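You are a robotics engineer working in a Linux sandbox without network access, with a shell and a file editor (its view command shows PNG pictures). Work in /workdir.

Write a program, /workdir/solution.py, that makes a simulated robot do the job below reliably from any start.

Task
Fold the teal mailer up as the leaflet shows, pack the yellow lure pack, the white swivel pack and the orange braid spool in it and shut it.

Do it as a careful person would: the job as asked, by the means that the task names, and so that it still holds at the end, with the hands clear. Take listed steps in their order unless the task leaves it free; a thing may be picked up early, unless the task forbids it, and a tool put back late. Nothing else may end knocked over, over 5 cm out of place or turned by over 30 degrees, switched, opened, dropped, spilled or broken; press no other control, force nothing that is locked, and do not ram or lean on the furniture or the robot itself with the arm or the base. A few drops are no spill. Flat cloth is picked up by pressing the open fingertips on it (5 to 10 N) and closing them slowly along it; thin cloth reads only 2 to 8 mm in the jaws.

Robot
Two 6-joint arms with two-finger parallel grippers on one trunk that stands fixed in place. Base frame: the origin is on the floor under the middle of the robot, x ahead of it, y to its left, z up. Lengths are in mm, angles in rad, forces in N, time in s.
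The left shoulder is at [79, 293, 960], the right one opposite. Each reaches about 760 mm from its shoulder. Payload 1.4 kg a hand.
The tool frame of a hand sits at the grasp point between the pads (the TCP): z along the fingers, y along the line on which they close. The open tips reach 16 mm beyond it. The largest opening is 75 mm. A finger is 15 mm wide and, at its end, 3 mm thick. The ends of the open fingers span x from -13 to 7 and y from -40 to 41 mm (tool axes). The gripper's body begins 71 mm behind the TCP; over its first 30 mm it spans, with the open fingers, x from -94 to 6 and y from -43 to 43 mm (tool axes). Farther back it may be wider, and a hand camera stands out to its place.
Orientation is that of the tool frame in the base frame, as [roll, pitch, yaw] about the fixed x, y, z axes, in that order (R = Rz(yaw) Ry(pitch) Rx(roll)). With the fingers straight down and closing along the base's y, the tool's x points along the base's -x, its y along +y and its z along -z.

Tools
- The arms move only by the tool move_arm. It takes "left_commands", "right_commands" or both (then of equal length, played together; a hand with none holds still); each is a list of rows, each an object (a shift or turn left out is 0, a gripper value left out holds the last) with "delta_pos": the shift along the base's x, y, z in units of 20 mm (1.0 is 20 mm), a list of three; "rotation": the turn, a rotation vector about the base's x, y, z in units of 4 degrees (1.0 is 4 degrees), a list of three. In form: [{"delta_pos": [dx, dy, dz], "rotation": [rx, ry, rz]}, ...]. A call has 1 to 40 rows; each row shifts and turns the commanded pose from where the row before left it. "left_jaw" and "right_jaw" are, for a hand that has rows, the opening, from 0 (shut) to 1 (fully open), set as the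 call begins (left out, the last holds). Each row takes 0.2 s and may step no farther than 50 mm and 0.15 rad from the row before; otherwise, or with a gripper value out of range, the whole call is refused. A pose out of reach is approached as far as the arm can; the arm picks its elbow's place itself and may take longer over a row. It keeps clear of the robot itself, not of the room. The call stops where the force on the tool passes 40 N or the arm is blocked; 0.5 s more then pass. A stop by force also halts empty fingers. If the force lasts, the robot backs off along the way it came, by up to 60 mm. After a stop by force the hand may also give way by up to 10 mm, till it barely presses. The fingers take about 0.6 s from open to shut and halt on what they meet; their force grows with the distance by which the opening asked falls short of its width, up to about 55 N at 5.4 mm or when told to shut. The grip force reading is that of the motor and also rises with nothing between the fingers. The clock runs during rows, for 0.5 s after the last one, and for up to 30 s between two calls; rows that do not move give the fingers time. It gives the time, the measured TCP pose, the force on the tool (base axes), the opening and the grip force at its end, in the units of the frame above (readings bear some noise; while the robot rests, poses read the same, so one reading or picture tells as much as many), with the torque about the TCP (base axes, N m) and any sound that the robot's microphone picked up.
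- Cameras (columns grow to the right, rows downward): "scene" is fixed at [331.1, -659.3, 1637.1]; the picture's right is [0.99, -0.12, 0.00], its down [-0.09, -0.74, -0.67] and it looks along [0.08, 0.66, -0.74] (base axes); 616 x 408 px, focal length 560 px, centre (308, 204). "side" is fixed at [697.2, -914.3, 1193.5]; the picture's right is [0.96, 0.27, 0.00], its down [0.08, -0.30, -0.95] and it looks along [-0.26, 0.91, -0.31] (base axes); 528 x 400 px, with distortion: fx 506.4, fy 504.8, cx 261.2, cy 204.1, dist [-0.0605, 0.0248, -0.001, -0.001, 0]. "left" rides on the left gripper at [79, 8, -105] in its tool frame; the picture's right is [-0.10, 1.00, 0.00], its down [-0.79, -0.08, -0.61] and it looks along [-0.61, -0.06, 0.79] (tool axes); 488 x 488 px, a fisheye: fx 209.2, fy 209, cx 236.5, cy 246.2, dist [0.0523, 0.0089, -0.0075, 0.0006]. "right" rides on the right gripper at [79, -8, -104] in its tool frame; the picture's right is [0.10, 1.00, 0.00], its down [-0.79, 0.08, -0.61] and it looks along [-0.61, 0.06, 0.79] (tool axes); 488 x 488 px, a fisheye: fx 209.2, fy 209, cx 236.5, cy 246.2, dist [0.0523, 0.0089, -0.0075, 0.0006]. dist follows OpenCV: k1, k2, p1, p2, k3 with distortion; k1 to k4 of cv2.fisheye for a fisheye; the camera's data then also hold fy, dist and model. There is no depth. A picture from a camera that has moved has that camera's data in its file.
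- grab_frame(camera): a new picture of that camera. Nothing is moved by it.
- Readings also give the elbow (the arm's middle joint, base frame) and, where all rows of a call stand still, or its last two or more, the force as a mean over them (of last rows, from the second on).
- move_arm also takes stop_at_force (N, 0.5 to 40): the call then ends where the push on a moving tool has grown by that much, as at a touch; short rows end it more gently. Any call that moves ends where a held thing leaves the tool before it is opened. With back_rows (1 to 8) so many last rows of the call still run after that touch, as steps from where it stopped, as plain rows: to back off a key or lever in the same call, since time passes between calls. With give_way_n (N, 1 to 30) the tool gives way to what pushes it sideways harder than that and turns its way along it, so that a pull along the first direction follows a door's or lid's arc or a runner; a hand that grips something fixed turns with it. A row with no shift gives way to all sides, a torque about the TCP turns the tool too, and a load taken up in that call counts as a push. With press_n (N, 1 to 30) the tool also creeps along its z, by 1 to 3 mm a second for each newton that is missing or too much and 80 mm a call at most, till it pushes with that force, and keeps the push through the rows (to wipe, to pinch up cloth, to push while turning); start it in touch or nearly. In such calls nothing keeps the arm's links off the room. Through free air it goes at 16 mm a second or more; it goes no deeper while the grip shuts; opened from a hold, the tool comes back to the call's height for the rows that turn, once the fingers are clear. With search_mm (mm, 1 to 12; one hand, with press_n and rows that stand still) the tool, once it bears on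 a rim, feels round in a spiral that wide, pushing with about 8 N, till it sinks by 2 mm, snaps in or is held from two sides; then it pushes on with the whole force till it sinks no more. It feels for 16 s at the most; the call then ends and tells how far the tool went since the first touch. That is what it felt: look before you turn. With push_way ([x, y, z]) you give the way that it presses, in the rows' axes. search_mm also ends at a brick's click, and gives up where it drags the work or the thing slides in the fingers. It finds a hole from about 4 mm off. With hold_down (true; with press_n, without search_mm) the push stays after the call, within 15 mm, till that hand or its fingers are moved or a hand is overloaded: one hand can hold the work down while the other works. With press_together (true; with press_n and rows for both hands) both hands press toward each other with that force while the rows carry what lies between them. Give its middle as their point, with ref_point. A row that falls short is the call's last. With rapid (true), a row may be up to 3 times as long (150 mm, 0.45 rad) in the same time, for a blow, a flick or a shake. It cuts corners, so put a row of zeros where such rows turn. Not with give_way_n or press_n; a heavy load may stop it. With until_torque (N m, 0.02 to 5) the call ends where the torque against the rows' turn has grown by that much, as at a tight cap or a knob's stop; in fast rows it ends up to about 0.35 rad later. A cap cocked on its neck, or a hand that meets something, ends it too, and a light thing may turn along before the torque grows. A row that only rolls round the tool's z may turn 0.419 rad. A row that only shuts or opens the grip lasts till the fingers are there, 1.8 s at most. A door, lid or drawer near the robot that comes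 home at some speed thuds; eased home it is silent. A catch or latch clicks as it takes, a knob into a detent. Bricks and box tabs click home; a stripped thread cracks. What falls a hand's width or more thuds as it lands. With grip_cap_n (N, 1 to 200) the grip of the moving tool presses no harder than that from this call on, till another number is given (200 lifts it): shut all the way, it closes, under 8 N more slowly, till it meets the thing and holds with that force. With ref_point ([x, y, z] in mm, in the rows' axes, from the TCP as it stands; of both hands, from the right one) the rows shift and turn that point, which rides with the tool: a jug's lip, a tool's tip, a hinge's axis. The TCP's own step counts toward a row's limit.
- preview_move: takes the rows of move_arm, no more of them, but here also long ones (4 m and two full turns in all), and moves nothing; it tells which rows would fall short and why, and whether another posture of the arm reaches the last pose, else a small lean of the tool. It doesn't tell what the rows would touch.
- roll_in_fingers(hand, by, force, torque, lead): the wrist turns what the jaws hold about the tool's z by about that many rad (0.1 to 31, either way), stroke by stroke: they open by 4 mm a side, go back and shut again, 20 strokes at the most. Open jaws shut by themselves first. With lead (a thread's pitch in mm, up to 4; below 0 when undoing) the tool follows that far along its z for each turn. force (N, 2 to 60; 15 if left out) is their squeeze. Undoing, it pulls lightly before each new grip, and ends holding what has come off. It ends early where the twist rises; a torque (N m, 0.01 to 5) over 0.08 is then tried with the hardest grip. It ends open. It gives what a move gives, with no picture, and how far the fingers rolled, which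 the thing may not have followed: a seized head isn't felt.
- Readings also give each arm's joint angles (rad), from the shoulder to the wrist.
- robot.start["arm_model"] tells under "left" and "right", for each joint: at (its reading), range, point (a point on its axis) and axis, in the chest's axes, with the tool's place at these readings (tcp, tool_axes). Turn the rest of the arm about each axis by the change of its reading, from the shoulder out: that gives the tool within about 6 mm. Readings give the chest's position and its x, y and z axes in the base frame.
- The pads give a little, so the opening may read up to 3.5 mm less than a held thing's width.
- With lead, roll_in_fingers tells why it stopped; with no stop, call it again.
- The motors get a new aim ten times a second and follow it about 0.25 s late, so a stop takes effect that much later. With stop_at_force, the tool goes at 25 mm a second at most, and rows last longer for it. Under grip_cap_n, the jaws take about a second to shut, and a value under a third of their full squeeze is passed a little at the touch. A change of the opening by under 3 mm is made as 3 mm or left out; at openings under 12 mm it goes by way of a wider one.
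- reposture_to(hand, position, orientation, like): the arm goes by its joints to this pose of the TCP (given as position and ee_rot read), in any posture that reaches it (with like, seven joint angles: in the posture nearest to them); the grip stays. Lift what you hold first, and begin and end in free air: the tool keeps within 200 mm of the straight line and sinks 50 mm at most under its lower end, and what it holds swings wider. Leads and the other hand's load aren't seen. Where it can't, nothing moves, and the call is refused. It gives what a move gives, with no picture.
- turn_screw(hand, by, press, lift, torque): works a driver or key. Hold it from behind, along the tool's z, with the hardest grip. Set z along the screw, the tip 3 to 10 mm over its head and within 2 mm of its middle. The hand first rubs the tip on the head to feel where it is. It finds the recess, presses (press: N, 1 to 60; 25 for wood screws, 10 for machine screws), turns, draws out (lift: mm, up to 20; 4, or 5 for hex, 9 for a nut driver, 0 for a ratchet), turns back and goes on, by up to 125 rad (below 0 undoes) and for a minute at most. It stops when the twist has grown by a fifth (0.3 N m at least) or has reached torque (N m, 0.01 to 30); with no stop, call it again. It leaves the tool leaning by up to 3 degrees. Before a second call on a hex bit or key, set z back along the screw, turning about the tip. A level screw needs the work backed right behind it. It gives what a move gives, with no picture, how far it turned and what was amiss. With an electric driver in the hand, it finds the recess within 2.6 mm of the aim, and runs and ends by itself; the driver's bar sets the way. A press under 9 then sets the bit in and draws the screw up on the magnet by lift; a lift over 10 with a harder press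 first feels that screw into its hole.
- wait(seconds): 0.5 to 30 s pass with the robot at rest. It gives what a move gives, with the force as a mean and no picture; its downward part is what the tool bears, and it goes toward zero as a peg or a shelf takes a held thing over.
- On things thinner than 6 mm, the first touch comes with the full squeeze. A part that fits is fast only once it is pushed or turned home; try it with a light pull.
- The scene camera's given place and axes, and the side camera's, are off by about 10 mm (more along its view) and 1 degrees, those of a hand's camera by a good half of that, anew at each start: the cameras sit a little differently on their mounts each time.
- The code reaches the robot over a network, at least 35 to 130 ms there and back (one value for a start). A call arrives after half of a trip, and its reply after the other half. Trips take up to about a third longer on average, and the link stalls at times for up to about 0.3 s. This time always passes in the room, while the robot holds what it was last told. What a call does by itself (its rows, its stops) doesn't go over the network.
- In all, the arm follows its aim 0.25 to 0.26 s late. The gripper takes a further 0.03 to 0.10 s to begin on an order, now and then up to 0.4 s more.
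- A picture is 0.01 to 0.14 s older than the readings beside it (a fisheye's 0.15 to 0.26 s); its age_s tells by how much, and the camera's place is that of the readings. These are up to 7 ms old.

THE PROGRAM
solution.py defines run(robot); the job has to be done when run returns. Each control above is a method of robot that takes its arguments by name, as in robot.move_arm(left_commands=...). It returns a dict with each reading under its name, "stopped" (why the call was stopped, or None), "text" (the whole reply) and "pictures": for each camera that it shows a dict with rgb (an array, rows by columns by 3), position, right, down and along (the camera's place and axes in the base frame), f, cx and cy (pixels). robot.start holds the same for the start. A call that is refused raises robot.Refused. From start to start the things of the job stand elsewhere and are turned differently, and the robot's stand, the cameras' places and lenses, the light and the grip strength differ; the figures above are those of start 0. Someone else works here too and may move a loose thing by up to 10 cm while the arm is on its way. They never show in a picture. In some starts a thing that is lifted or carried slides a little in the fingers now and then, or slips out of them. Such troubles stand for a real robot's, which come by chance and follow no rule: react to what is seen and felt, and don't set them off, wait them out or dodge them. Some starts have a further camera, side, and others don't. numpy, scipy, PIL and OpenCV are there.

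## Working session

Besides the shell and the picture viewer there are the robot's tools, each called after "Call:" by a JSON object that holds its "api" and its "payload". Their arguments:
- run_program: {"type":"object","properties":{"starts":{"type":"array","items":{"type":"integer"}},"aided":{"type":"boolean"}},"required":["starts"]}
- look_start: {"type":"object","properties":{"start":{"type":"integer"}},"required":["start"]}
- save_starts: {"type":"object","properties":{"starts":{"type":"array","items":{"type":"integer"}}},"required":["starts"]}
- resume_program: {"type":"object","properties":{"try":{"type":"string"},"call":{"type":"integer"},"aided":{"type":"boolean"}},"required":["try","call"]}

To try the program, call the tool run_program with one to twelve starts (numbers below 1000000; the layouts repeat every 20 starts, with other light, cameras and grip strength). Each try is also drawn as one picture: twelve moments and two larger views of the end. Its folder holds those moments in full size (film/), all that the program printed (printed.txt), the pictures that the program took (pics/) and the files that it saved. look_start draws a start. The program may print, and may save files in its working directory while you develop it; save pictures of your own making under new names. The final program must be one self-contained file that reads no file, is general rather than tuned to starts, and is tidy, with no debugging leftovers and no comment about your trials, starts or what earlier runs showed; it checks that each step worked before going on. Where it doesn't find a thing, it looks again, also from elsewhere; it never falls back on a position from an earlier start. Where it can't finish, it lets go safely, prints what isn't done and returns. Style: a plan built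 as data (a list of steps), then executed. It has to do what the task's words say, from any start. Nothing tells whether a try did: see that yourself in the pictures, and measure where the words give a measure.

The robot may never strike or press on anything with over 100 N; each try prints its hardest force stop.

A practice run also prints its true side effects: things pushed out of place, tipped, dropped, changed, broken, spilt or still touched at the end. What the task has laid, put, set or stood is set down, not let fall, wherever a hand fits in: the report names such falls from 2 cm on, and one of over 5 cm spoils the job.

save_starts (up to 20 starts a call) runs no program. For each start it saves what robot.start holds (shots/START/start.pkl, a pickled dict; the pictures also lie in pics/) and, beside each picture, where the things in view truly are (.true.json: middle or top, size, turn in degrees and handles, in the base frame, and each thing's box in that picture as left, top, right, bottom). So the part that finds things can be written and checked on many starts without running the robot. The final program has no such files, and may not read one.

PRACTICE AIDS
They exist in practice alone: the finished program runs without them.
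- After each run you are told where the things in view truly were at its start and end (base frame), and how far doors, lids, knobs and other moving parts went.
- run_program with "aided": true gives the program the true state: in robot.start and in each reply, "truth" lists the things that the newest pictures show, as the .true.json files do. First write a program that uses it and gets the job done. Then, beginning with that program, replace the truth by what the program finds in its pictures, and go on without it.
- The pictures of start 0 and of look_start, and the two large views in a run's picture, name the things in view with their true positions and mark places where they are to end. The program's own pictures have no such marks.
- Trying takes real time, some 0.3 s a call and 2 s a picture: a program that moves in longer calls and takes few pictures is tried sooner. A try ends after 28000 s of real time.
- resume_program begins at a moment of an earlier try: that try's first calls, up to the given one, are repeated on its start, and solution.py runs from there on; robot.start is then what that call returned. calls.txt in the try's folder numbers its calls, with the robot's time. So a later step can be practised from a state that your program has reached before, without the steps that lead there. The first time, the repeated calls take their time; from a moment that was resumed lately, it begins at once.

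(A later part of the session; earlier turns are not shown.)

```bash
cd /workdir; cat dev/devlib.py; for r in runs/066_* runs/067_*; do echo $r; grep -iE "click|heard|left the tool|stopped" $r/log.txt $r/printed.txt | cut -c1-200 | head -20; done
```

```text
import sys, pickle, os, glob, traceback, time
sys.path.insert(0,'/workdir/src')
from k_plan import *
np.set_printoptions(precision=1,suppress=True,linewidth=200)
def i3(v): return ','.join(str(int(round(x))) for x in v)
import builtins; builtins.i3=i3
class Spy:
    "counts calls, keeps the last truth"
    def __init__(s,robot,n=0): s._r=robot; s.n=n; s.start=robot.start; s.Refused=robot.Refused; s.truth={}; s.fresh=[]; s._t(robot.start)
    def _t(s,r):
        s.fresh=[t['name'].replace('teal mailer ','') for t in r.get('truth',[])]
        for t in r.get('truth',[]): s.truth[t['name'].replace('teal mailer ','')]=t
    def __getattr__(s,k):
        if k.startswith('_'): raise AttributeError(k)
        def f(**kw):
            s.n+=1; r=getattr(s._r,k)(**kw); s._t(r); s.last=r
            if r.get('heard'): print('SOUND',s.n,r.get('heard'))
            if r.get('stopped'): print('STOP',s.n,where(),r['stopped'][:90])
            return r
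        return f
def where(n=2): return ' '.join([f"{f.name}:{f.lineno}" for f in traceback.extract_stack() if '/src/' in f.filename and f.filename[-12:-3].split('/')[-1][0] in 'ghij'][-n:])
LONG={'front':'front wall','back':'back wall','lid':'lid','tuck':'tuck flap'}
for _s in HANDS:
    for _a,_b in (('front ear','front ear'),('back ear','back ear'),('outer','outer wall'),('rim','wall top'),('inner','inner wall'),('wing','lid wing')): LONG[f'{_s} {_a}']=f'{_s} {_b}'
def short(k): return ''.join(w[0] for w in k.split())
def true_box(rig):
    m=rig.robot.truth['teal mailer']; return pose(turn(Z,m['yaw']+90),[*m['centre'][:2],741.5])
def true_angles(rig): return {k:rig.robot.truth[v]['now'] for k,v in LONG.items() if v in rig.robot.truth}
def true_item(rig,name):
    m=rig.robot.truth[name]; return pose(turn(Z,m['yaw']),m['centre'])
def angles(rig):
    m=rig.robot.truth['teal mailer']; d=rig.robot.__dict__.setdefault('shown',{}); out=[]
    for k,v in true_angles(rig).items():
        if abs(v-d.get(k,0))>1.5: d[k]=v; out.append(f'{short(k)}={v:.0f}')
    return f"box {m['centre'][0]:.0f},{m['centre'][1]:.0f} {m['yaw']+90:.0f} "+(f"z{m['centre'][2]-741:.0f} t{m['tilt']} " if m.get('tilt') else '')+' '.join(out)
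def _log(rig,*a,hands=('left',)):
    if 'teal mailer' not in rig.robot.truth:
        print('.',rig.robot.n,*a,*[f"{h[0]} m {i3(rig.miss(h))} w{rig.arms[h].width:.0f}" for h in hands],file=LOG()); return
    B=true_box(rig); out=[]
    for h in hands:
        A=rig.arms[h]; out.append(f"{h[0]} {i3(apply(inverse(B),A.tip()[:3,3]))} m {i3(B[:3,:3].T@rig.miss(h))} w{A.width:.0f} f {i3(B[:3,:3].T@A.force)}")
    print('.',rig.robot.n,*a,*out,angles(rig),file=LOG())
Rig.log=_log
_L={}
def LOG():
    if os.getcwd() not in _L: _L[os.getcwd()]=open('log.txt','a',1)
    return _L[os.getcwd()]
def keep(view,name):
    pickle.dump({k:v for k,v in view.__dict__.items() if k not in('tealness','teal_level','teal')},open(name+'.view','wb'))
def loadview(path):
    d=pickle.load(open(path,'rb')); v=View.__new__(View); v.__dict__.update(d)
    red,green,blue=cv2.split(v.rgb.astype(np.float32)); v.tealness=(green+blue-2*red)/(red+green+blue+30); v.teal_level=green+blue-red
    v.teal=np.clip((v.tealness-.08)/.27,0,1)
    if 'free' not in d:
        v.free=v.inside(np.dstack(np.indices(v.rgb.shape[:2])[::-1])); arms=pickle.load(open(os.path.dirname(path)+'/arms.pkl','rb'))
        for h,(q,w) in v.truth['arms'].items(): v.hide(*arms[h].balls(q,w))
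    return v
_look=Rig.look
def _looked(rig,hand):
    v=_look(rig,hand); v.name=hand; job=getattr(rig,'job',None)
    if job is not None and job.box is not None:
        v.truth=dict(prior=(job.box,dict(job.angles)),unknown=set(job.unknown),fixed=set(job.fixed),things=dict(job.things),tag=where(1),where=[where()],held=getattr(job,'held',None))
        if 'teal mailer' in rig.robot.truth: v.truth.update(box=true_box(rig),angles=true_angles(rig),fresh=list(rig.robot.fresh),all=dict(rig.robot.truth))
        keep(v,f'v{rig.robot.n:04d}')
    return v
Rig.look=_looked
_play=Rig.play
def _logged(rig,paths,jaws=None,**o):
    if 'teal mailer' in getattr(rig.robot,'truth',{}):
        rec=dict(n=rig.robot.n,where=where(),paths={h:[rig.arms[h].wanted]+list(p) for h,p in paths.items()},q={h:a.q for h,a in rig.arms.items()},
             w={h:(jaws or {}).get(h,a.width) for h,a in rig.arms.items()},B=true_box(rig),A=true_angles(rig))
        pickle.dump(rec,open('paths.pkl','ab'))
    return _play(rig,paths,jaws,**o)
Rig.play=_logged
class SpyJob(Job):
    def see(s,view):
        rig=s.rig; unk=set(s.unknown); ok=Job.see(s,view); t=f"see {view.name[0]} {where(1)} {'' if ok else 'LOST'} {'UNSURE' if s.unknown else ''}"
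        if 'teal mailer' in rig.robot.truth:
            e=inverse(true_box(rig))@s.box; a=true_angles(rig)
            t+=f" e {i3(e[:3,3])} {i3(np.degrees(rotvec(e[:3,:3])))} "+' '.join(f"{short(k)}~{s.angles[k]:.0f}/{a[k]:.0f}" for k in a if k in unk or abs(s.angles[k]-a[k])>7)
        else: t+=f" at {i3(s.box[:3,3])} {yaw_of(s.box):.0f} "+' '.join(f"{short(k)}~{s.angles[k]:.0f}" for k in unk)
        rig.log(t,hands=[])
        if not ok: print(rig.robot.n,t)
        return ok
    def look_for(s,view,names):
        miss=Job.look_for(s,view,names); rig=s.rig
        for n in names:
            t='look_for '+n[:3]+' '+where(1)
            if n in miss: t+=' MISSED'; print(rig.robot.n,t)
            elif n in rig.robot.truth:
                m=rig.robot.truth[n]; th=s.things[n]; B=true_box(rig)
                t+=f" e {i3(th.pose[:3,3]-m['centre'])} {wrap(2*(yaw_of(th.pose)-m['yaw']))/2:.0f} inbox {i3(apply(inverse(s.box),th.pose[:3,3]))} true {i3(apply(inverse(B),m['centre']))} tilt {m['tilt']} {th.size}"
            else: t+=f" {i3(s.things[n].pose[:3,3])} inbox {i3(apply(inverse(s.box),s.things[n].pose[:3,3]))}"
            rig.log(t,hands=[])
        return miss
def savejob(job,i):
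    rig=job.rig; rob=rig.robot; rig.robot=None; pickle.dump((job,rob.n,rob.truth,i),open(f'ck_{rob.n}.pkl','wb')); rig.robot=rob
    if not os.path.exists('arms.pkl'): pickle.dump(rig.arms,open('arms.pkl','wb'))
def loadjob(robot,run,n):
    job,n,truth,i=pickle.load(open(glob.glob(f'/workdir/runs/{run:03d}_*/ck_{n}.pkl')[0],'rb'))
    job.rig.robot=Spy(robot,n); job.rig.robot.truth={**truth,**job.rig.robot.truth}
    for k,v in Job(job.rig).__dict__.items(): job.__dict__.setdefault(k,v)
    return job,i
def execute(robot,resume=None,until=None,tries=None):
    import k_plan
    if tries: k_plan.TRIES=tries
    if resume: job,first=loadjob(robot,*resume)
    else: job,first=SpyJob(Rig(Spy(robot))),0; job.rig.job=job
    t0=time.time(); line=[]
    for i,step in enumerate(make_plan()):
        if i<first: continue
        print('==',step.text,file=LOG()); ok=carry_out(job,step); rig=job.rig
        a=true_angles(rig) if 'teal mailer' in rig.robot.truth else job.angles; d=job.__dict__.setdefault('told',{})
        ch=[k for k in a if abs(a[k]-d.get(k,0))>4]; d.update({k:a[k] for k in ch})
        print(f"{i}:{rig.robot.n}",'' if ok else 'FAILED '+step.text,' '.join(f'{short(k)}{a[k]:.0f}' for k in ch),end=' | ')
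        if not ok: break
        savejob(job,i+1)
        if until and until in step.text: break
    if not until: carry_out(job,Step('away',withdraw,hands_clear))
    print(f'{time.time()-t0:.0f} s'); return job
panel_poses=MAILER.frames; ITEMS=SIZES
runs/066_start0
runs/066_start0/printed.txt:0:111   | 1:180   | 2:205  f11 | 3:227  t12 | 4:293  b95 l-11 lbe-42 rbe-42 | 5:343  f83 b90 | 6:389  f88 lfe85 | 7:408  b86 lbe77 | 8:443  rfe83 | 9:460  rbe76 | STOP 499 
runs/066_start0/printed.txt:SOUND 506 click, click
runs/066_start0/printed.txt:10:528  rfe90 rbe89 ro90 rr90 ri89 | STOP 575 roll_side:351 stopped in row 2 (left hand): the held thing left the tool; the commanded pose is now the 
runs/066_start0/printed.txt:STOP 582 roll_side:352 stopped in row 2 (left hand): the held thing left the tool; the commanded pose is now the 
runs/066_start0/printed.txt:STOP 585 roll_side:351 stopped in row 1 (left hand): the held thing left the tool; the commanded pose is now the 
runs/066_start0/printed.txt:SOUND 590 click, click
runs/066_start1
runs/066_start1/printed.txt:STOP 236 start_tuck:102 start_flap:84 stopped in row 1 (left hand): the force on the tool passed its limit at 40 N (the readings
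runs/066_start1/printed.txt:Trouble trying to bend the tuck's edge up: the arm was stopped: stopped in row 1 (left hand): the force on the tool passed its limit at 40 N (the readings are from after th
runs/066_start1/printed.txt:3:268  t14 | 4:328  b95 l-11 lbe-41 rbe-41 | 5:378  f82 b90 | 6:423  f89 lfe85 | 7:440  b86 lbe76 | 8:473  rfe81 | 9:491  b80 rbe77 | SOUND 551 click, click
runs/066_start1/printed.txt:10:557  b88 rfe90 rbe89 ro90 rr93 ri86 | STOP 606 roll_side:352 stopped in row 2 (left hand): the held thing left the tool; the commanded pose is now the 
runs/066_start1/printed.txt:STOP 609 roll_side:351 stopped in row 2 (left hand): the held thing left the tool; the commanded pose is now the 
runs/066_start1/printed.txt:SOUND 614 click, click
runs/066_start2
runs/066_start2/printed.txt:0:111   | 1:170   | 2:195  f16 | 3:220  t13 | 4:284  b96 l-12 lbe-44 rbe-44 | 5:337  f83 b91 | 6:379  f89 lfe84 | 7:397  b85 lbe77 | 8:433  rfe83 | 9:450  b79 rbe79 | SOUND
runs/066_start2/printed.txt:10:512  b88 rfe90 rbe89 ro90 rr90 ri90 | STOP 566 roll_side:352 stopped in row 2 (left hand): the held thing left the tool; the commanded pose is now the 
runs/066_start2/printed.txt:STOP 569 roll_side:351 stopped in row 1 (left hand): the held thing left the tool; the commanded pose is now the 
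runs/066_start2/printed.txt:SOUND 574 click, click
runs/066_start4
runs/066_start4/printed.txt:0:108   | 1:177   | 2:201  f10 | 3:226  t13 | 4:293  b96 l-10 lbe-41 rbe-41 | 5:343  f84 b90 | 6:383  f89 lfe84 | 7:401  b85 lbe76 | 8:437  rfe81 | 9:455  b80 rbe78 | SOUND
runs/066_start4/printed.txt:10:521  b88 rfe90 rbe90 ro90 rr82 ri97 | STOP 574 roll_side:351 stopped in row 2 (left hand): the held thing left the tool; the commanded pose is now the 
runs/066_start4/printed.txt:STOP 580 roll_side:354 stopped in row 3 (left hand): the held thing left the tool; the commanded pose is now the 
runs/066_start4/printed.txt:SOUND 599 click, click
runs/067_start10
runs/067_start10/printed.txt:0:108   | 1:198   | 2:223  f10 | 3:246  t13 | 4:311  b96 l-11 lbe-42 rbe-42 | 5:360  f84 b90 | 6:404  f89 b85 lfe86 | 7:422  lbe77 | 8:455  rfe81 | 9:472  rbe79 | SOUND 53
runs/067_start10/printed.txt:10:538  rfe90 rbe89 ro90 rr92 ri88 | STOP 589 roll_side:351 stopped in row 2 (left hand): the held thing left the tool; the commanded pose is now the 
runs/067_start10/printed.txt:SOUND 610 click, click
runs/067_start11
runs/067_start11/printed.txt:0:114   | 1:171   | 2:195  f17 | 3:218  t13 | 4:283  b96 l-11 lbe-42 rbe-42 | 5:334  f84 b91 | 6:377  f88 b86 lfe85 | 7:394  lbe76 | 8:430  rfe81 | 9:447  rbe77 | SOUND 50
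runs/067_start11/printed.txt:10:513  rfe90 rbe89 ro90 rr91 ri89 | STOP 562 roll_side:351 stopped in row 2 (left hand): the held thing left the tool; the commanded pose is now the 
runs/067_start11/printed.txt:STOP 566 roll_side:351 stopped in row 1 (left hand): the held thing left the tool; the commanded pose is now the 
runs/067_start11/printed.txt:STOP 570 roll_side:351 stopped in row 2 (left hand): the held thing left the tool; the commanded pose is now the 
runs/067_start11/printed.txt:STOP 576 roll_side:354 stopped in row 2 (left hand): the held thing left the tool; the commanded pose is now the 
runs/067_start11/printed.txt:SOUND 579 click, click
runs/067_start13
runs/067_start13/printed.txt:0:111   | 1:201   | 2:226  f15 | 3:249  t13 | 4:314  b96 l-11 lbe-42 rbe-42 | 5:366  f84 b91 | 6:409  f89 lfe83 | 7:428  b85 lbe78 | 8:464  rfe82 | 9:481  b81 rbe80 | SOUN
runs/067_start13/printed.txt:10:546  b88 rfe90 rbe90 ro90 rr86 ri93 | STOP 597 roll_side:351 stopped in row 2 (left hand): the held thing left the tool; the commanded pose is now the 
runs/067_start13/printed.txt:STOP 602 roll_side:352 stopped in row 2 (left hand): the held thing left the tool; the commanded pose is now the 
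runs/067_start13/printed.txt:STOP 605 roll_side:351 stopped in row 2 (left hand): the held thing left the tool; the commanded pose is now the 
runs/067_start6
runs/067_start6/printed.txt:0:111   | 1:190   | 2:215  f16 | 3:240  t13 | 4:304  b96 l-11 lbe-42 rbe-42 | 5:357  f84 b91 | 6:398  f89 b86 lfe86 | 7:415  lbe78 | 8:447  rfe82 | 9:464  rbe79 | STOP 507 
runs/067_start6/printed.txt:STOP 508 roll_side:354 stopped in row 1 (right hand): the held thing left the tool; the commanded pose is now the
runs/067_start6/printed.txt:STOP 509 roll_side:354 stopped in row 1 (right hand): the held thing left the tool; the commanded pose is now the
runs/067_start6/printed.txt:STOP 510 roll_side:354 stopped in row 2 (right hand): the held thing left the tool; the commanded pose is now the
runs/067_start6/printed.txt:SOUND 516 click, click
runs/067_start6/printed.txt:10:538  rfe90 rbe90 ro90 rr86 ri93 | STOP 585 roll_side:351 stopped in row 2 (left hand): the held thing left the tool; the commanded pose is now the 
runs/067_start6/printed.txt:STOP 591 roll_side:351 stopped in row 2 (left hand): the held thing left the tool; the commanded pose is now the 
runs/067_start6/printed.txt:SOUND 598 click, click
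runs/067_start7
runs/067_start7/printed.txt:0:111   | 1:189   | 2:214  f13 | 3:238  t12 | 4:306  b95 l-11 lbe-41 rbe-41 | 5:356  f82 | 6:398  f88 b87 lfe87 | 7:416  lbe77 | 8:452  rfe79 | 9:469  b81 rbe78 | STOP 509 
runs/067_start7/printed.txt:STOP 513 roll_side:351 stopped in row 1 (right hand): the held thing left the tool; the commanded pose is now the
runs/067_start7/printed.txt:SOUND 516 click, click
runs/067_start7/printed.txt:10:540  b88 rfe90 rbe89 ro90 rr92 ri88 | STOP 588 roll_side:351 stopped in row 2 (left hand): the held thing left the tool; the commanded pose is now the 
runs/067_start7/printed.txt:STOP 594 roll_side:351 stopped in row 2 (left hand): the held thing left the tool; the commanded pose is now the 
runs/067_start7/printed.txt:SOUND 599 click, click
runs/067_start7/printed.txt:18:907  l-2 lw98 | 19:937  l37 | STOP 982 tuck_in:165 stopped in row 3 (left hand): the held thing left the tool; the commanded pose is now the 
runs/067_start9
runs/067_start9/printed.txt:3:279  t12 | 4:344  b95 l-10 lbe-41 rbe-41 | 5:397  f82 b91 | 6:439  f89 b86 lfe85 | 7:456  lbe77 | 8:487  rfe81 | 9:504  rbe78 | STOP 544 roll_side:352 stopped in row 2 (r
runs/067_start9/printed.txt:STOP 549 roll_side:354 stopped in row 2 (right hand): the held thing left the tool; the commanded pose is now the
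runs/067_start9/printed.txt:SOUND 552 click, click
runs/067_start9/printed.txt:10:574  rfe90 rbe89 ro90 rr89 ri90 | STOP 627 roll_side:351 stopped in row 2 (left hand): the held thing left the tool; the commanded pose is now the 
runs/067_start9/printed.txt:STOP 631 roll_side:351 stopped in row 1 (left hand): the held thing left the tool; the commanded pose is now the 
runs/067_start9/printed.txt:SOUND 635 click, click
```

```bash
cd /workdir; grep -nE "^\. 6[0-8][0-9] " runs/067_start6/log.txt | cut -c1-200; echo; grep -E "look_for|^== pack|slid|set " runs/067_start11/log.txt | cut -c1-200; echo; grep -A40 "== fold the left wing" runs/067_start7/log.txt | cut -c1-160 | head -44
```

```text
101:. 600 open l 5,90,11 m -1,2,2 w30 f 0,0,-1 box 414,121 -2 
102:. 605 see l roll_side:367   e 8,-1,0 0,0,1 lo~89/90 lr~0/80 li~-2/100 box 414,121 -2 
103:. 615 rim l 4,88,62 m -2,-1,-2 w0 f -1,0,20 box 415,121 -2 lr=92 li=88
104:. 620 see l roll_side:377   e 9,-2,0 0,0,1 lr~0/91 li~-2/88 box 414,122 -2 b=89
105:. 620 holds -55 -52 37 2.6 box 414,122 -2 
106:. 626 see l hold_for:242   e 8,-3,0 0,0,0 lr~0/91 li~-2/88 box 414,129 0 z1 t1 
107:. 626 holds -56 -52 35 2.6 box 414,129 0 z1 t1 
108:. 629 see l roll_side:325   e 7,-3,0 0,-1,0 lr~0/91 li~-2/88 box 414,129 0 z1 t1 
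109:. 638 under l 10,187,1 m -1,-2,-3 w0 f 3,1,-1 box 412,137 1 z2 t2 
110:. 646 see l roll_side:340   e 7,-2,2 0,-2,0 lo~89/90 lr~12/91 li~11/88 box 412,137 1 z2 t2 
111:. 650 over l -1,71,43 m -7,-1,-7 w58 f 1,0,-2 box 412,137 1 z1 t1 lr=90
112:. 651 down l -4,73,12 m -11,1,-8 w54 f 0,0,2 box 412,137 1 z1 t1 
113:. 659 14 l 0,88,15 m -5,2,-5 w14 f 2,-1,-1 box 412,137 1 z1 t1 
114:. 660 shut 6.6 l 0,89,15 m -6,3,-5 w10 f 2,0,0 box 412,137 1 z1 t1 li=90
115:. 661 drag 7.2 l 3,89,10 m -4,1,-1 w10 f -3,0,10 box 412,137 1 f=88
116:. 663 open l 2,90,10 m -4,1,-1 w30 f 0,0,1 box 412,137 1 
117:. 668 see l roll_side:367  UNSURE e 9,-1,0 0,-1,0 lo~90/90 li~95/90 box 412,137 1 z1 t1 
118:. 678 rim l 4,89,61 m -3,0,-2 w0 f -1,0,22 box 413,138 1 
119:. 683 see l roll_side:377   e 8,-2,0 0,-1,0 lo~90/90 li~94/90 box 412,138 1 z1 t1 

. 110 look_for yel  e 5,-6,4 -0 inbox -45,-330,24 true -41,-329,20 tilt 0 (105, 36, 20) box 358,124 25 
. 110 look_for whi  MISSED box 358,124 25 
. 110 look_for ora  e 4,-6,0 -41 inbox -93,-277,19 true -88,-276,20 tilt 0 (54, 54, 18) box 358,124 25 
. 113 look_for whi  e 4,-2,5 -0 inbox -167,-260,24 true -165,-263,20 tilt 0 (56, 40, 18) box 358,124 25 
== pack the yellow lure pack
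. 610 look_for yel pick_up:36 e 4,-5,0 -1 inbox 59,-291,21 true 54,-300,20 tilt 0 (105, 36, 20) box 401,108 1 
. 613 look_for yel pick_up:44 e 4,-13,1 -0 inbox 59,-299,22 true 54,-300,20 tilt 0 (105, 36, 20) box 401,108 1 
. 628 slid -9,1,6,0,0,0 box 401,108 1 
. 637 slid -2,-1,2,0,0,0 box 401,108 1 
. 646 set r 25,-24,13 m -1,-4,-1 w35 f -1,0,5 box 401,108 1 
. 653 look_for yel pack:179 e 5,-3,-2 -0 inbox 15,-11,11 true 18,-11,12 tilt 0 (105, 36, 20) box 401,108 1 
. 668 look_for yel pack:182 e 4,-3,-2 -0 inbox 32,-10,12 true 35,-10,12 tilt 0 (105, 36, 20) box 403,108 2 
== pack the white swivel pack
. 672 look_for whi pick_up:36 MISSED box 403,108 2 
. 675 look_for whi pick_up:36 e 5,-5,6 0 inbox -93,-291,27 true -93,-289,20 tilt 0 (56, 40, 18) box 403,108 2 
. 678 look_for whi pick_up:44 e 6,-4,1 0 inbox -93,-290,22 true -93,-289,20 tilt 0 (56, 40, 18) box 403,108 2 
. 693 slid 0,0,1,0,0,0 box 403,108 2 
. 702 slid 0,0,0,0,0,0 box 403,108 2 
. 711 set r -8,-42,8 m -1,-3,0 w55 f 0,0,5 box 403,108 2 
. 718 look_for whi pack:179 e 6,-3,0 0 inbox -16,-36,12 true -14,-36,10 tilt 0 (56, 40, 18) box 402,106 3 
. 718 look_for yel pack:179 e 6,-3,-2 0 inbox 33,-9,11 true 35,-10,12 tilt 0 (105, 36, 20) box 402,106 3 
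== pack the orange braid spool
. 722 look_for ora pick_up:36 e 4,-6,1 10 inbox -25,-271,22 true -21,-268,20 tilt 0 (54, 54, 18) box 402,106 3 
. 725 look_for ora pick_up:44 e 4,-4,1 70 inbox -24,-269,21 true -21,-268,20 tilt 0 (54, 54, 18) box 402,106 3 
. 747 look_for ora pack:175 MISSED box 402,106 3 
. 750 look_for ora pack:175 MISSED box 402,106 3 
. 753 look_for ora pack:175 e 6,-6,-2 6 inbox -72,-279,21 true -72,-279,20 tilt 0 (54, 54, 18) box 402,106 3 
. 756 look_for ora pick_up:36 e 3,-5,0 -11 inbox -75,-277,22 true -72,-279,20 tilt 0 (54, 54, 18) box 402,106 3 
. 759 look_for ora pick_up:44 e 4,-4,0 62 inbox -74,-277,23 true -72,-279,20 tilt 0 (54, 54, 18) box 402,106 3 
. 774 slid -1,0,1,0,0,0 box 402,106 3 
. 783 slid 0,0,0,0,0,0 box 402,106 3 
. 789 set r -11,27,7 m -3,0,-2 w53 f -1,0,6 box 402,106 3 
. 796 look_for ora pack:179 e 7,-3,-4 -83 inbox -15,32,9 true -14,33,10 tilt 0 (54, 54, 18) box 402,106 3 
. 796 look_for whi pack:179 e 5,-2,1 -0 inbox -16,-36,13 true -14,-36,10 tilt 0 (56, 40, 18) box 402,106 3 
. 796 look_for yel pack:179 e 5,-3,-3 -0 inbox 33,-9,10 true 35,-10,12 tilt 0 (105, 36, 20) box 402,106 3 

== fold the left wing in
. 846 see r take_hold:177   e -11,5,0 0,0,0  box 421,85 15 
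. 854 holds -55 -56 31 2.4 box 420,85 15 
. 858 see l hold_for:242   e -9,1,0 0,-1,0  box 420,85 15 
. 858 holds -56 -52 31 2.4 box 420,85 15 
. 861 see l fold_wing:53   e -15,-1,-1 0,0,-1  box 420,85 15 
. 863 12 l 36,108,103 m -8,-1,-4 w0 f 3,1,-2 box 419,85 16 z3 t3 lw=16
. 864 28 l 29,106,103 m -8,-1,-6 w0 f 3,2,-1 box 419,85 16 z3 t3 lw=35
. 865 45 l 26,102,104 m -6,1,-6 w0 f 2,1,-2 box 418,85 16 z3 t3 lw=49
. 868 60 l 23,100,105 m -2,3,-5 w0 f 3,3,-3 box 418,85 16 z3 t3 lw=55
. 870 75 l 25,95,113 m 9,6,1 w0 f 1,4,0 box 419,85 15 z3 t3 lw=51
. 871 86 l 35,95,109 m 16,8,-1 w22 f 0,5,1 box 423,83 13 z2 t2 lw=60
. 872 90 l 46,93,107 m 15,7,-1 w50 f 1,3,0 box 424,82 12 z2 t2 lw=68
. 873 105 l 43,88,107 m 11,10,-1 w50 f 3,6,-1 box 424,82 12 z2 t2 lw=95
. 874 122 l 41,83,106 m 13,12,-1 w38 f 2,8,-2 box 426,80 11 z1 t1 l=3 lw=120
. 875 136 l 32,67,106 m 1,3,-2 w29 f 0,2,1 box 425,80 11 l=-2 lw=134
. 876 149 l 35,63,107 m 2,4,-1 w22 f -3,3,1 box 425,80 11 lw=147
. 877 157 l 38,59,107 m 2,2,-1 w17 f -2,4,1 box 425,80 11 lw=158
. 878 held l 39,58,107 m 3,2,0 w17 f -2,2,1 box 425,80 11 
. 884 see l fold_wing:73   e -21,9,4 1,-1,4 lw~86/95 box 425,81 12 lw=95
. 884 holds -51 -56 27 2.4 box 425,81 12 
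. 887 see l fold_wing:53   e -17,-6,-2 0,0,-1 lw~85/95 box 424,81 12 
. 889 12 l 21,101,102 m -18,-4,-4 w0 f 3,0,-2 box 424,81 12 
. 890 28 l 14,96,101 m -18,-6,-6 w0 f 2,-1,-2 box 424,81 12 
. 891 45 l 13,92,104 m -11,-6,-3 w0 f 2,1,-1 box 424,81 12 
. 892 60 l 9,87,105 m -9,-7,-3 w0 f 2,0,-1 box 424,81 12 
. 893 75 l 9,82,113 m -3,-3,3 w0 f -1,0,1 box 424,81 12 lw=102
. 894 86 l 21,76,113 m -1,-3,5 w22 f -3,1,1 box 424,81 12 l=-4 lw=134
. 895 90 l 30,73,112 m -5,-2,5 w50 f -5,1,3 box 424,81 12 l=-13 lw=169
. 896 105 l 26,68,112 m -9,0,6 w50 f 0,4,0 box 425,81 12 
. 897 122 l 28,58,108 m -6,0,2 w38 f 0,3,0 box 425,81 12 l=-11
. 898 136 l 29,53,107 m -5,2,1 w29 f -2,2,2 box 425,81 12 lw=166
. 899 149 l 34,48,107 m -4,2,1 w22 f -3,3,1 box 425,81 12 
. 900 162 l 35,44,106 m -6,2,0 w15 f -4,5,3 box 425,81 12 
. 901 held l 34,45,106 m -5,1,0 w15 f -4,4,2 box 426,80 11 
. 907 see l fold_wing:73   e -18,8,3 1,0,3 lw~89/98 box 425,81 12 l=-2 lw=98
== lower the lid
. 916 see l bring_to_shut:83   e 5,-12,-3 0,0,0  box 430,67 270 
. 919 see l lower_lid:96   e 4,-12,-3 0,-1,0  box 430,67 270 
. 937 see l lower_lid:110   e 4,-11,-2 0,-1,0 l~41/37 box 430,67 270 b=91 l=37
== tuck the lid in
```

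```bash
cd /workdir; cat tmp/v5.py; python tmp/v5.py 067_start7:861 067_start7:884 067_start6:605 067_start13:617
```

```text
import sys; sys.path.insert(0,'/workdir/dev')
from views import *
class R: pass
ims=[]
for a in sys.argv[1:]:
    v=loadview(byid(a)); t=v.truth; job=Job(R()); job.box,job.angles=t['prior']; job.unknown=set(t['unknown']); job.fixed=set(t['fixed']); ok=job.see(v)
    fit,m=sight_mailer(v,flattened(job.box),job.angles,set(),job.fixed)
    print(a,ok,fit.share,fit.count,{short(k):round(job.angles[k]) for k in t["unknown"]},job.unknown)
    ims.append(label(overlay(v,job.box,job.angles,1.5)[:600],a))
sheet(ims,cols=2)Traceback (most recent call last):
  File "/workdir/tmp/v5.py", line 6, in <module>
    v=loadview(byid(a)); t=v.truth; job=Job(R()); job.box,job.angles=t['prior']; job.unknown=set(t['unknown']); job.fixed=set(t['fixed']); ok=job.see(v)
               ~~~~^^^
  File "/workdir/dev/views.py", line 4, in byid
    def byid(s): r,n=s.split(':'); r,_,st=r.partition('_'); return glob.glob(f'/workdir/runs/{int(r):03d}_start{st or chr(42)}/v{int(n):04d}.view')[0]
                                                                   ~~~~~~~~~~~~~~~~~~~~~~~~~~~~~~~~~~~~~~~~~~~~~~~~~~~~~~~~~~~~~~~~~~~~~~~~~~~~~~~~^^^
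IndexError: list index out of range
```

```bash
cd /workdir; cat src/c_shape.py src/c_blank.py
```

```text
from b_arm import *
# ---------------------------------------------------------------- fitting shapes to pictures

Slab = namedtuple("Slab", "outline parent hinge axis heights", defaults=(None, None, None, (-1.45, 1.45)))
Fit = namedtuple("Fit", "pose angles share count")


class Shape:
    """Convex slabs of one colour, hinged to each other; cut sides may be of another colour."""

    def __init__(self, slabs, cut_sides, spacing, bleed):
        self.slabs, self.names = slabs, list(slabs)
        self.bleed = bleed          # pixels by which the coloured area looks too small
        most = max(len(s.outline) for s in slabs.values()) + 2
        self.planes = np.tile([0, 0, 1, 1e5], (len(slabs), most, 1))
        self.coloured = np.ones((len(slabs), most), bool)
        self.moves = np.eye(len(slabs), dtype=bool)        # [slab, hinge]: the hinge moves the slab
        points, ways, owners = [], [], []
        for k, slab in enumerate(slabs.values()):
            if slab.parent:
                self.moves[k] |= self.moves[self.names.index(slab.parent)]
            corners = np.array(slab.outline, float)
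            self.planes[k, :2] = (0, 0, -1, -slab.heights[0]), (0, 0, 1, slab.heights[1])
            for i, (a, b) in enumerate(zip(corners, np.roll(corners, -1, 0)), 2):
                along = unit(b - a)
                out = along[::-1] * [1, -1]
                out *= np.sign(out @ (a - corners.mean(0)))
                self.planes[k, i] = *out, 0, out @ a
                self.coloured[k, i] = not cut_sides or any(
                    cv2.pointPolygonTest(np.float32(s.outline), tuple((a + b + out) / 2), False) > 0
                    for s in slabs.values())
                count = max(round(np.linalg.norm(b - a) / spacing), 1)
                for p in a + (b - a) * (np.arange(count)[:, None] + 0.5) / count:
                    points += [(*p, z) for z in slab.heights]
                    ways += [(*along, 0)] * 2
                    owners += [k] * 2
        self.points, self.ways, self.owners = np.array(points), np.array(ways), np.array(owners)

    def frames(self, angles):
        """Where each slab lies in the shape's frame, given the hinges' angles in degrees."""
        frames = {}
        for name, slab in self.slabs.items():
            frames[name] = np.eye(4) if slab.parent is None else frames[slab.parent] @ about(
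                (*slab.hinge, 0), turn(slab.axis, angles.get(name, 0.0)))
        return frames

    def blocks(self, place, angles):
        """The slabs as blocks: frame, least and greatest corner."""
        return [(place @ frame, (*np.min(s.outline, 0), s.heights[0]), (*np.max(s.outline, 0), s.heights[1]))
                for s, frame in zip(self.slabs.values(), self.frames(angles).values())]

    def cast(self, frames, rays):
        """For rays from the frames' origin: how far they get, and whether they meet the colour."""
        normals = np.einsum("kij,kmj->mki", frames[:, :3, :3], self.planes[..., :3])
        offsets = np.float32(self.planes[..., 3].T + (normals * frames[:, :3, 3]).sum(-1))[..., None]
        slopes = np.float32(normals) @ np.float32(rays.T) + np.float32(1e-9)
        enter = np.where(slopes < 0, offsets / slopes, -np.inf)
        near, far = enter.max(0), np.where(slopes > 0, offsets / slopes, np.inf).min(0)
        near[(near > far) | (near < 0)] = np.inf
        first, each = near.argmin(0), np.arange(len(rays))
        return near[first, each], np.isfinite(near[first, each]) & self.coloured[first, enter[:, first, each].argmax(0)]

    def borders(self, view, place, angles, among=None):
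        """Edge points where the colour ends as seen in the view: their numbers and outward ways."""
        frames = inverse(view.pose) @ place @ np.array(list(self.frames(angles).values()))
        index = np.nonzero(np.ones(len(self.owners)) if among is None else among[self.owners])[0]
        points = self.placed(frames, index)
        across = np.cross(points, np.einsum("nij,nj->ni", frames[self.owners[index], :3, :3], self.ways[index]))
        across *= (np.linalg.norm(points, axis=1) / (np.linalg.norm(across, axis=1) + 1e-9) / view.focal[0])[:, None]
        keep = np.nonzero(view.clear(view.pixels(points)))[0]
        (a, here), (b, there) = (self.cast(frames, points[keep] + s * across[keep]) for s in (-0.2, 0.2))
        across[keep[there]] *= -1
        keep = keep[(here != there) & (np.minimum(a, b) > 0.985)]
        here, there = (self.cast(frames, points[keep] + s * across[keep])[1] for s in (-1.3, 1.3))
        keep = keep[here & ~there]
        return index[keep], across[keep]

    def placed(self, frames, index):
        own = frames[self.owners[index]]
        return np.einsum("nij,nj->ni", own[:, :3, :3], self.points[index]) + own[:, :3, 3]

    def drops(self, view, image, place, angles, reach, among=None):
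        """For each border point: how the colour drops along a short line across the border."""
        index, outward = self.borders(view, place, angles, among)
        points = self.placed(inverse(view.pose) @ place @ np.array(list(self.frames(angles).values())), index)
        px = view.pixels(points)
        normal = view.pixels(points + outward) - px
        normal = (normal / np.linalg.norm(normal, axis=1, keepdims=True))[:, None]
        shifts = np.linspace(-reach, reach, 2 * int(min(2 * reach, max(reach, 8))) + 1)
        line = px[:, None] + normal * shifts[:, None]
        drop = (sample(image, line - 1.2 * normal) - sample(image, line + 1.2 * normal)) * view.clear(line)
        return index, px, normal[:, 0], shifts, drop

    def support(self, view, image, place, angles, reach, among=None):
        """How many border points the picture bears out, less those that it does not."""
        *_, shifts, drop = self.drops(view, image, place, angles, reach, among)
        found = np.clip(drop / 0.5, 0, 1) * (1 - 0.4 * (shifts / reach) ** 2)
        return (found.max(1) - 0.4).sum()

    def fit(self, view, image, place, angles, spread, slack, reaches=(12, 6, 3, 2), among=None):
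        """Move the shape, by about `spread` (mm and rad, own axes), and its hinges, by about
        `slack` (degrees), onto the borders that the picture shows."""
        prior = np.r_[spread, list(slack.values())]
        x = np.zeros(len(prior))

        def state(x):
            return place @ small_pose(x[:6]), {**angles, **{n: angles[n] + d for n, d in zip(slack, x[6:])}}

        def pixels(x, index):
            here, turned = state(x)
            return view.pixels(self.placed(inverse(view.pose) @ here @ np.array(list(self.frames(turned).values())), index))

        for reach in reaches:
            index, px, normal, shifts, drop = self.drops(view, image, *state(x), reach, among)
            if (drop.max(1, initial=0) > 0.25).sum() < 6:
                return Fit(place, angles, 0.0, 0)
            best = (np.minimum(drop, 0.6) * (1 - 0.5 * np.abs(shifts) / reach) + 0.1 * drop).argmax(1)
            peak = np.maximum(drop - 0.5 * drop[np.arange(len(best)), best][:, None], 0)
            peak *= np.abs(shifts - shifts[best][:, None]) < 2.6
            ok = drop[np.arange(len(best)), best] > 0.25
            index, normal = index[ok], normal[ok]
            misses = (peak[ok] * shifts).sum(1) / peak[ok].sum(1) + self.bleed
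            slopes = np.array([((pixels(x + 1e-3 * e * prior, index) - px[ok]) * normal).sum(1) / 1e-3
                               for e in np.eye(len(x))]).T
            step, scale = np.zeros(len(x)), max(0.7, reach / 5)
            for widen in (4, 3, 2, 1.5, 1, 1, 1):
                weights = 1 / (1 + ((misses - slopes @ step) / (scale * widen)) ** 2) ** 1.5 / (2.5 * scale) ** 2
                known = (slopes.T * weights) @ slopes + np.eye(len(x))
                step = np.linalg.solve(known, slopes.T @ (weights * misses) - x / prior)
            x = x + step * prior
        good = (np.abs(misses - slopes @ step) < 1.5).sum()
        return Fit(*state(x), good / len(ok), good)

    def scan(self, view, image, place, angles, names, choices):
        """The support for each angle that some hinges, turning alike, might have."""
        among = self.moves[:, self.names.index(names[0])]
        return np.array([self.support(view, image, place, {**angles, **dict.fromkeys(names, a)}, 3, among)
                         for a in choices])

    def search(self, view, image, place, angles, far, cell, turns, among=None):
        """Places on the table, the best first, where the shape's borders match the picture."""
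        index, outward = self.borders(view, place, angles, among)
        points = self.placed(inverse(view.pose) @ place @ np.array(list(self.frames(angles).values())), index)
        outward *= 0.8 * cell / np.linalg.norm(outward, axis=1, keepdims=True)
        pairs = apply(view.pose, [points - outward, points + outward])[:, ::1 + len(index) // 150]
        steps = np.arange(-far, far + 1, cell)
        shifts = np.array([(x, y, 0) for x in steps for y in steps])
        found = []
        for yaw in turns:
            turned = about(place[:3, 3], turn(Z, yaw))
            px = view.project(apply(turned, pairs) + shifts[:, None, None])
            inner, outer = np.moveaxis(sample(image, px), 1, 0)
            scores = ((inner * (1.3 - outer) - 0.3) * view.clear(px).all(1)).sum(1)
            scores -= 0.1 * np.linalg.norm(shifts, axis=1) / cell
            found += [(scores[i], pose(place=shifts[i]) @ turned @ place) for i in np.argsort(-scores)[:2]]
        return [place for _, place in sorted(found, key=lambda f: -f[0])]
from c_shape import *
# ---------------------------------------------------------------- the mailer
# Mailer frame: origin in the middle of the floor panel, at the card's mid-plane;
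# u toward the lid, v to the left, z up. Outlines are those of the flat blank.

CARD = 2.9
FRONT, SIDE, WALL = 54.0, 93.2, 58.0
EAR, WING = 89.8, 82.0
LID_START, LID_END = 112.0, 216.0


def mirrored(half):
    return half + [(u, -v) for u, v in half[::-1]]


def make_panels():
    panels = {
        "floor": Slab(mirrored([(-FRONT, SIDE), (FRONT, SIDE)])),
        "front": Slab(mirrored([(-LID_START, EAR), (-FRONT, EAR)]), "floor", (-FRONT, 0), Y),
        "back": Slab(mirrored([(FRONT, EAR), (LID_START, EAR)]), "floor", (FRONT, 0), -Y),
        "lid": Slab(mirrored([(LID_START, WING), (LID_END, WING)]), "back", (LID_START, 0), -Y),
        "tuck": Slab(mirrored([(LID_END, 77), (252, 77), (263, 72), (267.5, 61)]), "lid", (LID_END, 0), -Y),
    }
    ear = [(57, EAR), (57.5, 137), (60, 140), (94.5, 140), (108, 116), (109.5, EAR)]
    sides = {
        "front ear": ("front", EAR, [(-u, v) for u, v in ear]),
        "back ear": ("back", EAR, ear),
        "outer": ("floor", SIDE, [(-55.3, SIDE), (-55.3, 151.3), (55.3, 151.3), (55.3, SIDE)]),
        "rim": ("outer", 151.3, [(-51, 151.3), (-50.8, 158), (50.8, 158), (51, 151.3)]),
        "inner": ("rim", 158, [(-50.8, 158), (-48.7, 214.5), (48.7, 214.5), (50.8, 158)]),
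        "wing": ("lid", WING, [(114, WING), (115, 90), (119, 99), (126, 108), (134, 116),
                               (145, 123.7), (158, 130.7), (192, 130.7), (208.7, WING)]),
    }
    for side, sign in SIGN.items():
        for name, (parent, v, outline) in sides.items():
            parent = f"{side} {parent}" if parent in sides else parent
            panels[f"{side} {name}"] = Slab([(a, sign * b) for a, b in outline], parent, (0, sign * v), sign * X)
    return panels


PANELS = make_panels()
MAILER = Shape(PANELS, cut_sides=True, spacing=5.0, bleed=0.35)


def station(x, y, yaw=0.0):
    return pose(turn(Z, yaw), (x, y, TABLE + CARD / 2))


def blank_mask(cell, size, yaw=0.0):
    """The flat blank as a square image about its origin."""
    mask = np.zeros((size, size), np.uint8)
    for outline, *_ in PANELS.values():
        corners = np.array(outline) @ turn(Z, yaw)[:2, :2].T / cell + size // 2
        cv2.fillPoly(mask, [np.round(corners * 16).astype(np.int32)], 1, shift=4)
    return mask


def blank_edges():
    """Points along the flat blank's outline and their outward normals."""
    mask = blank_mask(0.5, 1200)
    points, normals = [], []
    for outline, *_ in PANELS.values():
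        corners = np.array(outline, float)
        for a, b in zip(corners, np.roll(corners, -1, 0)):
            length = np.linalg.norm(b - a)
            along = (b - a) / length
            for p in a + np.arange(3, length - 2, 4)[:, None] * along:
                for n in (along[::-1] * [1, -1], along[::-1] * [-1, 1]):
                    col, row = np.round((p + np.arange(2, 10)[:, None] * n) / 0.5 + 600).astype(int).T
                    on_tab = abs(p[1]) > 210 and 17 < abs(p[0]) < 41
                    on_notch = p[0] < -110 and abs(p[1]) < 13
                    if not (mask[row, col].any() or on_tab or on_notch):
                        points.append([*p, CARD / 2])
                        normals.append([*n, 0])
    return np.array(points), np.array(normals)


BLANK_POINTS, BLANK_NORMALS = blank_edges()
TABLE_AREA = (100, -350), (800, 600)


def find_blank(view):
    """Rough pose of the flat blank and the share of it that was seen."""
    cell, size = 5.0, 113
    low, high = np.subtract(TABLE_AREA[0], 280), np.add(TABLE_AREA[1], 280)
    teal, seen = view.from_above(view.tealness, low, high, TABLE + CARD, cell)
    votes = np.where(teal > 0.22, 1.0, np.where(teal < -0.12, -1.0, 0.0)).astype(np.float32) * seen
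    best = (0.0, None)
    for yaw in range(-180, 180, 4):
        mask = blank_mask(cell, size, yaw)
        kernel = 2.0 * mask - cv2.dilate(mask, np.ones((7, 7), np.uint8))
        scores = cv2.matchTemplate(votes, kernel.astype(np.float32), cv2.TM_CCORR)
        _, score, _, at = cv2.minMaxLoc(scores)
        if score / mask.sum() > best[0]:
            place = low + (np.array(at) + size // 2) * cell
            best = score / mask.sum(), pose(turn(Z, yaw), [*place, TABLE + CARD / 2])
    return best[1], best[0]


def edge_normals(view, camera, points, outward):
    """Pixels of outline points, and the outline's outward direction there."""
    px = view.project(points, camera)
    along = view.project(points + np.cross(Z, outward), camera) - px
    normal = along[:, ::-1] * [1, -1] / (np.linalg.norm(along, axis=1, keepdims=True) + 1e-9)
    sign = np.sign(((view.project(points + outward, camera) - px) * normal).sum(1))
    return px, normal * sign[:, None]


def fit_blank(view, camera, reaches=(24, 12, 6, 3, 2)):
    """The camera's pose in the flat blank's frame, from the outline; None if it is not found."""
    for reach in reaches:
        px, normal = edge_normals(view, camera, BLANK_POINTS, BLANK_NORMALS)
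        shifts = np.arange(-reach, reach + 0.01, 0.25 if reach < 5 else 1.0)
        line = px[:, None] + normal[:, None] * shifts[:, None]
        out = normal[:, None]
        rise = sample(view.teal_level, line - out) - sample(view.teal_level, line + out)
        rise *= (sample(view.tealness, line - 2 * out) > 0.15) & view.inside(line)
        rise *= sample(view.tealness, line + 2.5 * out) < -0.08
        ok = rise.max(1) > 25
        if ok.sum() < 90:
            return None
        peak = np.maximum(rise[ok] - 0.7 * rise[ok].max(1, keepdims=True), 0)
        peak *= np.abs(shifts - shifts[rise[ok].argmax(1)][:, None]) < 2
        found = px[ok] + normal[ok] * ((peak * shifts).sum(1) / peak.sum(1))[:, None]

        def misses(x):
            moved = view.project(BLANK_POINTS[ok], camera @ small_pose(x))
            return ((moved - found) * normal[ok]).sum(1)

        fit = least_squares(misses, np.zeros(6), loss="cauchy", f_scale=max(0.4, reach / 6),
                            x_scale=[1, 1, 1, 0.01, 0.01, 0.01])
        camera = camera @ small_pose(fit.x)
    good = np.abs(fit.fun) < 0.8
    return camera if good.sum() > 90 and good.mean() > 0.75 else None


def finger_tips(views):
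    """Pixels of the two open fingertips, from pictures with changing backgrounds."""
    stack = np.array([v.rgb for v in views], np.float32)
    colour = stack.max(-1) - stack.min(-1)
    ground = np.sort(colour + 0.5 * stack.mean(-1), axis=0)[len(views) // 2:].mean(0)
    tips = []
    for guess in views[0].project(apply(views[0].tip, TIP_MARKS)):
        x0, y0 = np.round(guess).astype(int) - [22, 22]
        patch = cv2.resize(ground[y0:y0 + 56, x0:x0 + 45], None, fx=4, fy=4, interpolation=cv2.INTER_CUBIC)
        dark = patch < (np.percentile(patch, 3) + np.percentile(patch, 60)) / 2
        count, labels, stats, _ = cv2.connectedComponentsWithStats(dark.astype(np.uint8))
        rows, cols = np.nonzero(labels == 1 + stats[1:, cv2.CC_STAT_AREA].argmax())
        end = rows < rows.min() + 12
        tips.append((np.array([cols[end].mean(), rows[end].mean()]) - 1.5) / 4 + [x0, y0])
    return np.array(tips)


TIP_MARKS = np.array([[6.5, -38.5, -3.6], [6.5, 38.5, -3.6]])
```

```bash
cd /workdir; python tmp/v5.py 67_7:861 67_7:884 67_6:605 67_13:617
```

```text
67_7:861 True 0.9378531073446328 166 {} set()
67_7:884 True 0.7974683544303798 189 {'lw': 86} set()
67_6:605 True 0.7298578199052133 154 {'li': -2, 'lo': 89} set()
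67_13:617 True 0.8571428571428571 198 {'li': 59, 'lo': 50} set()
```

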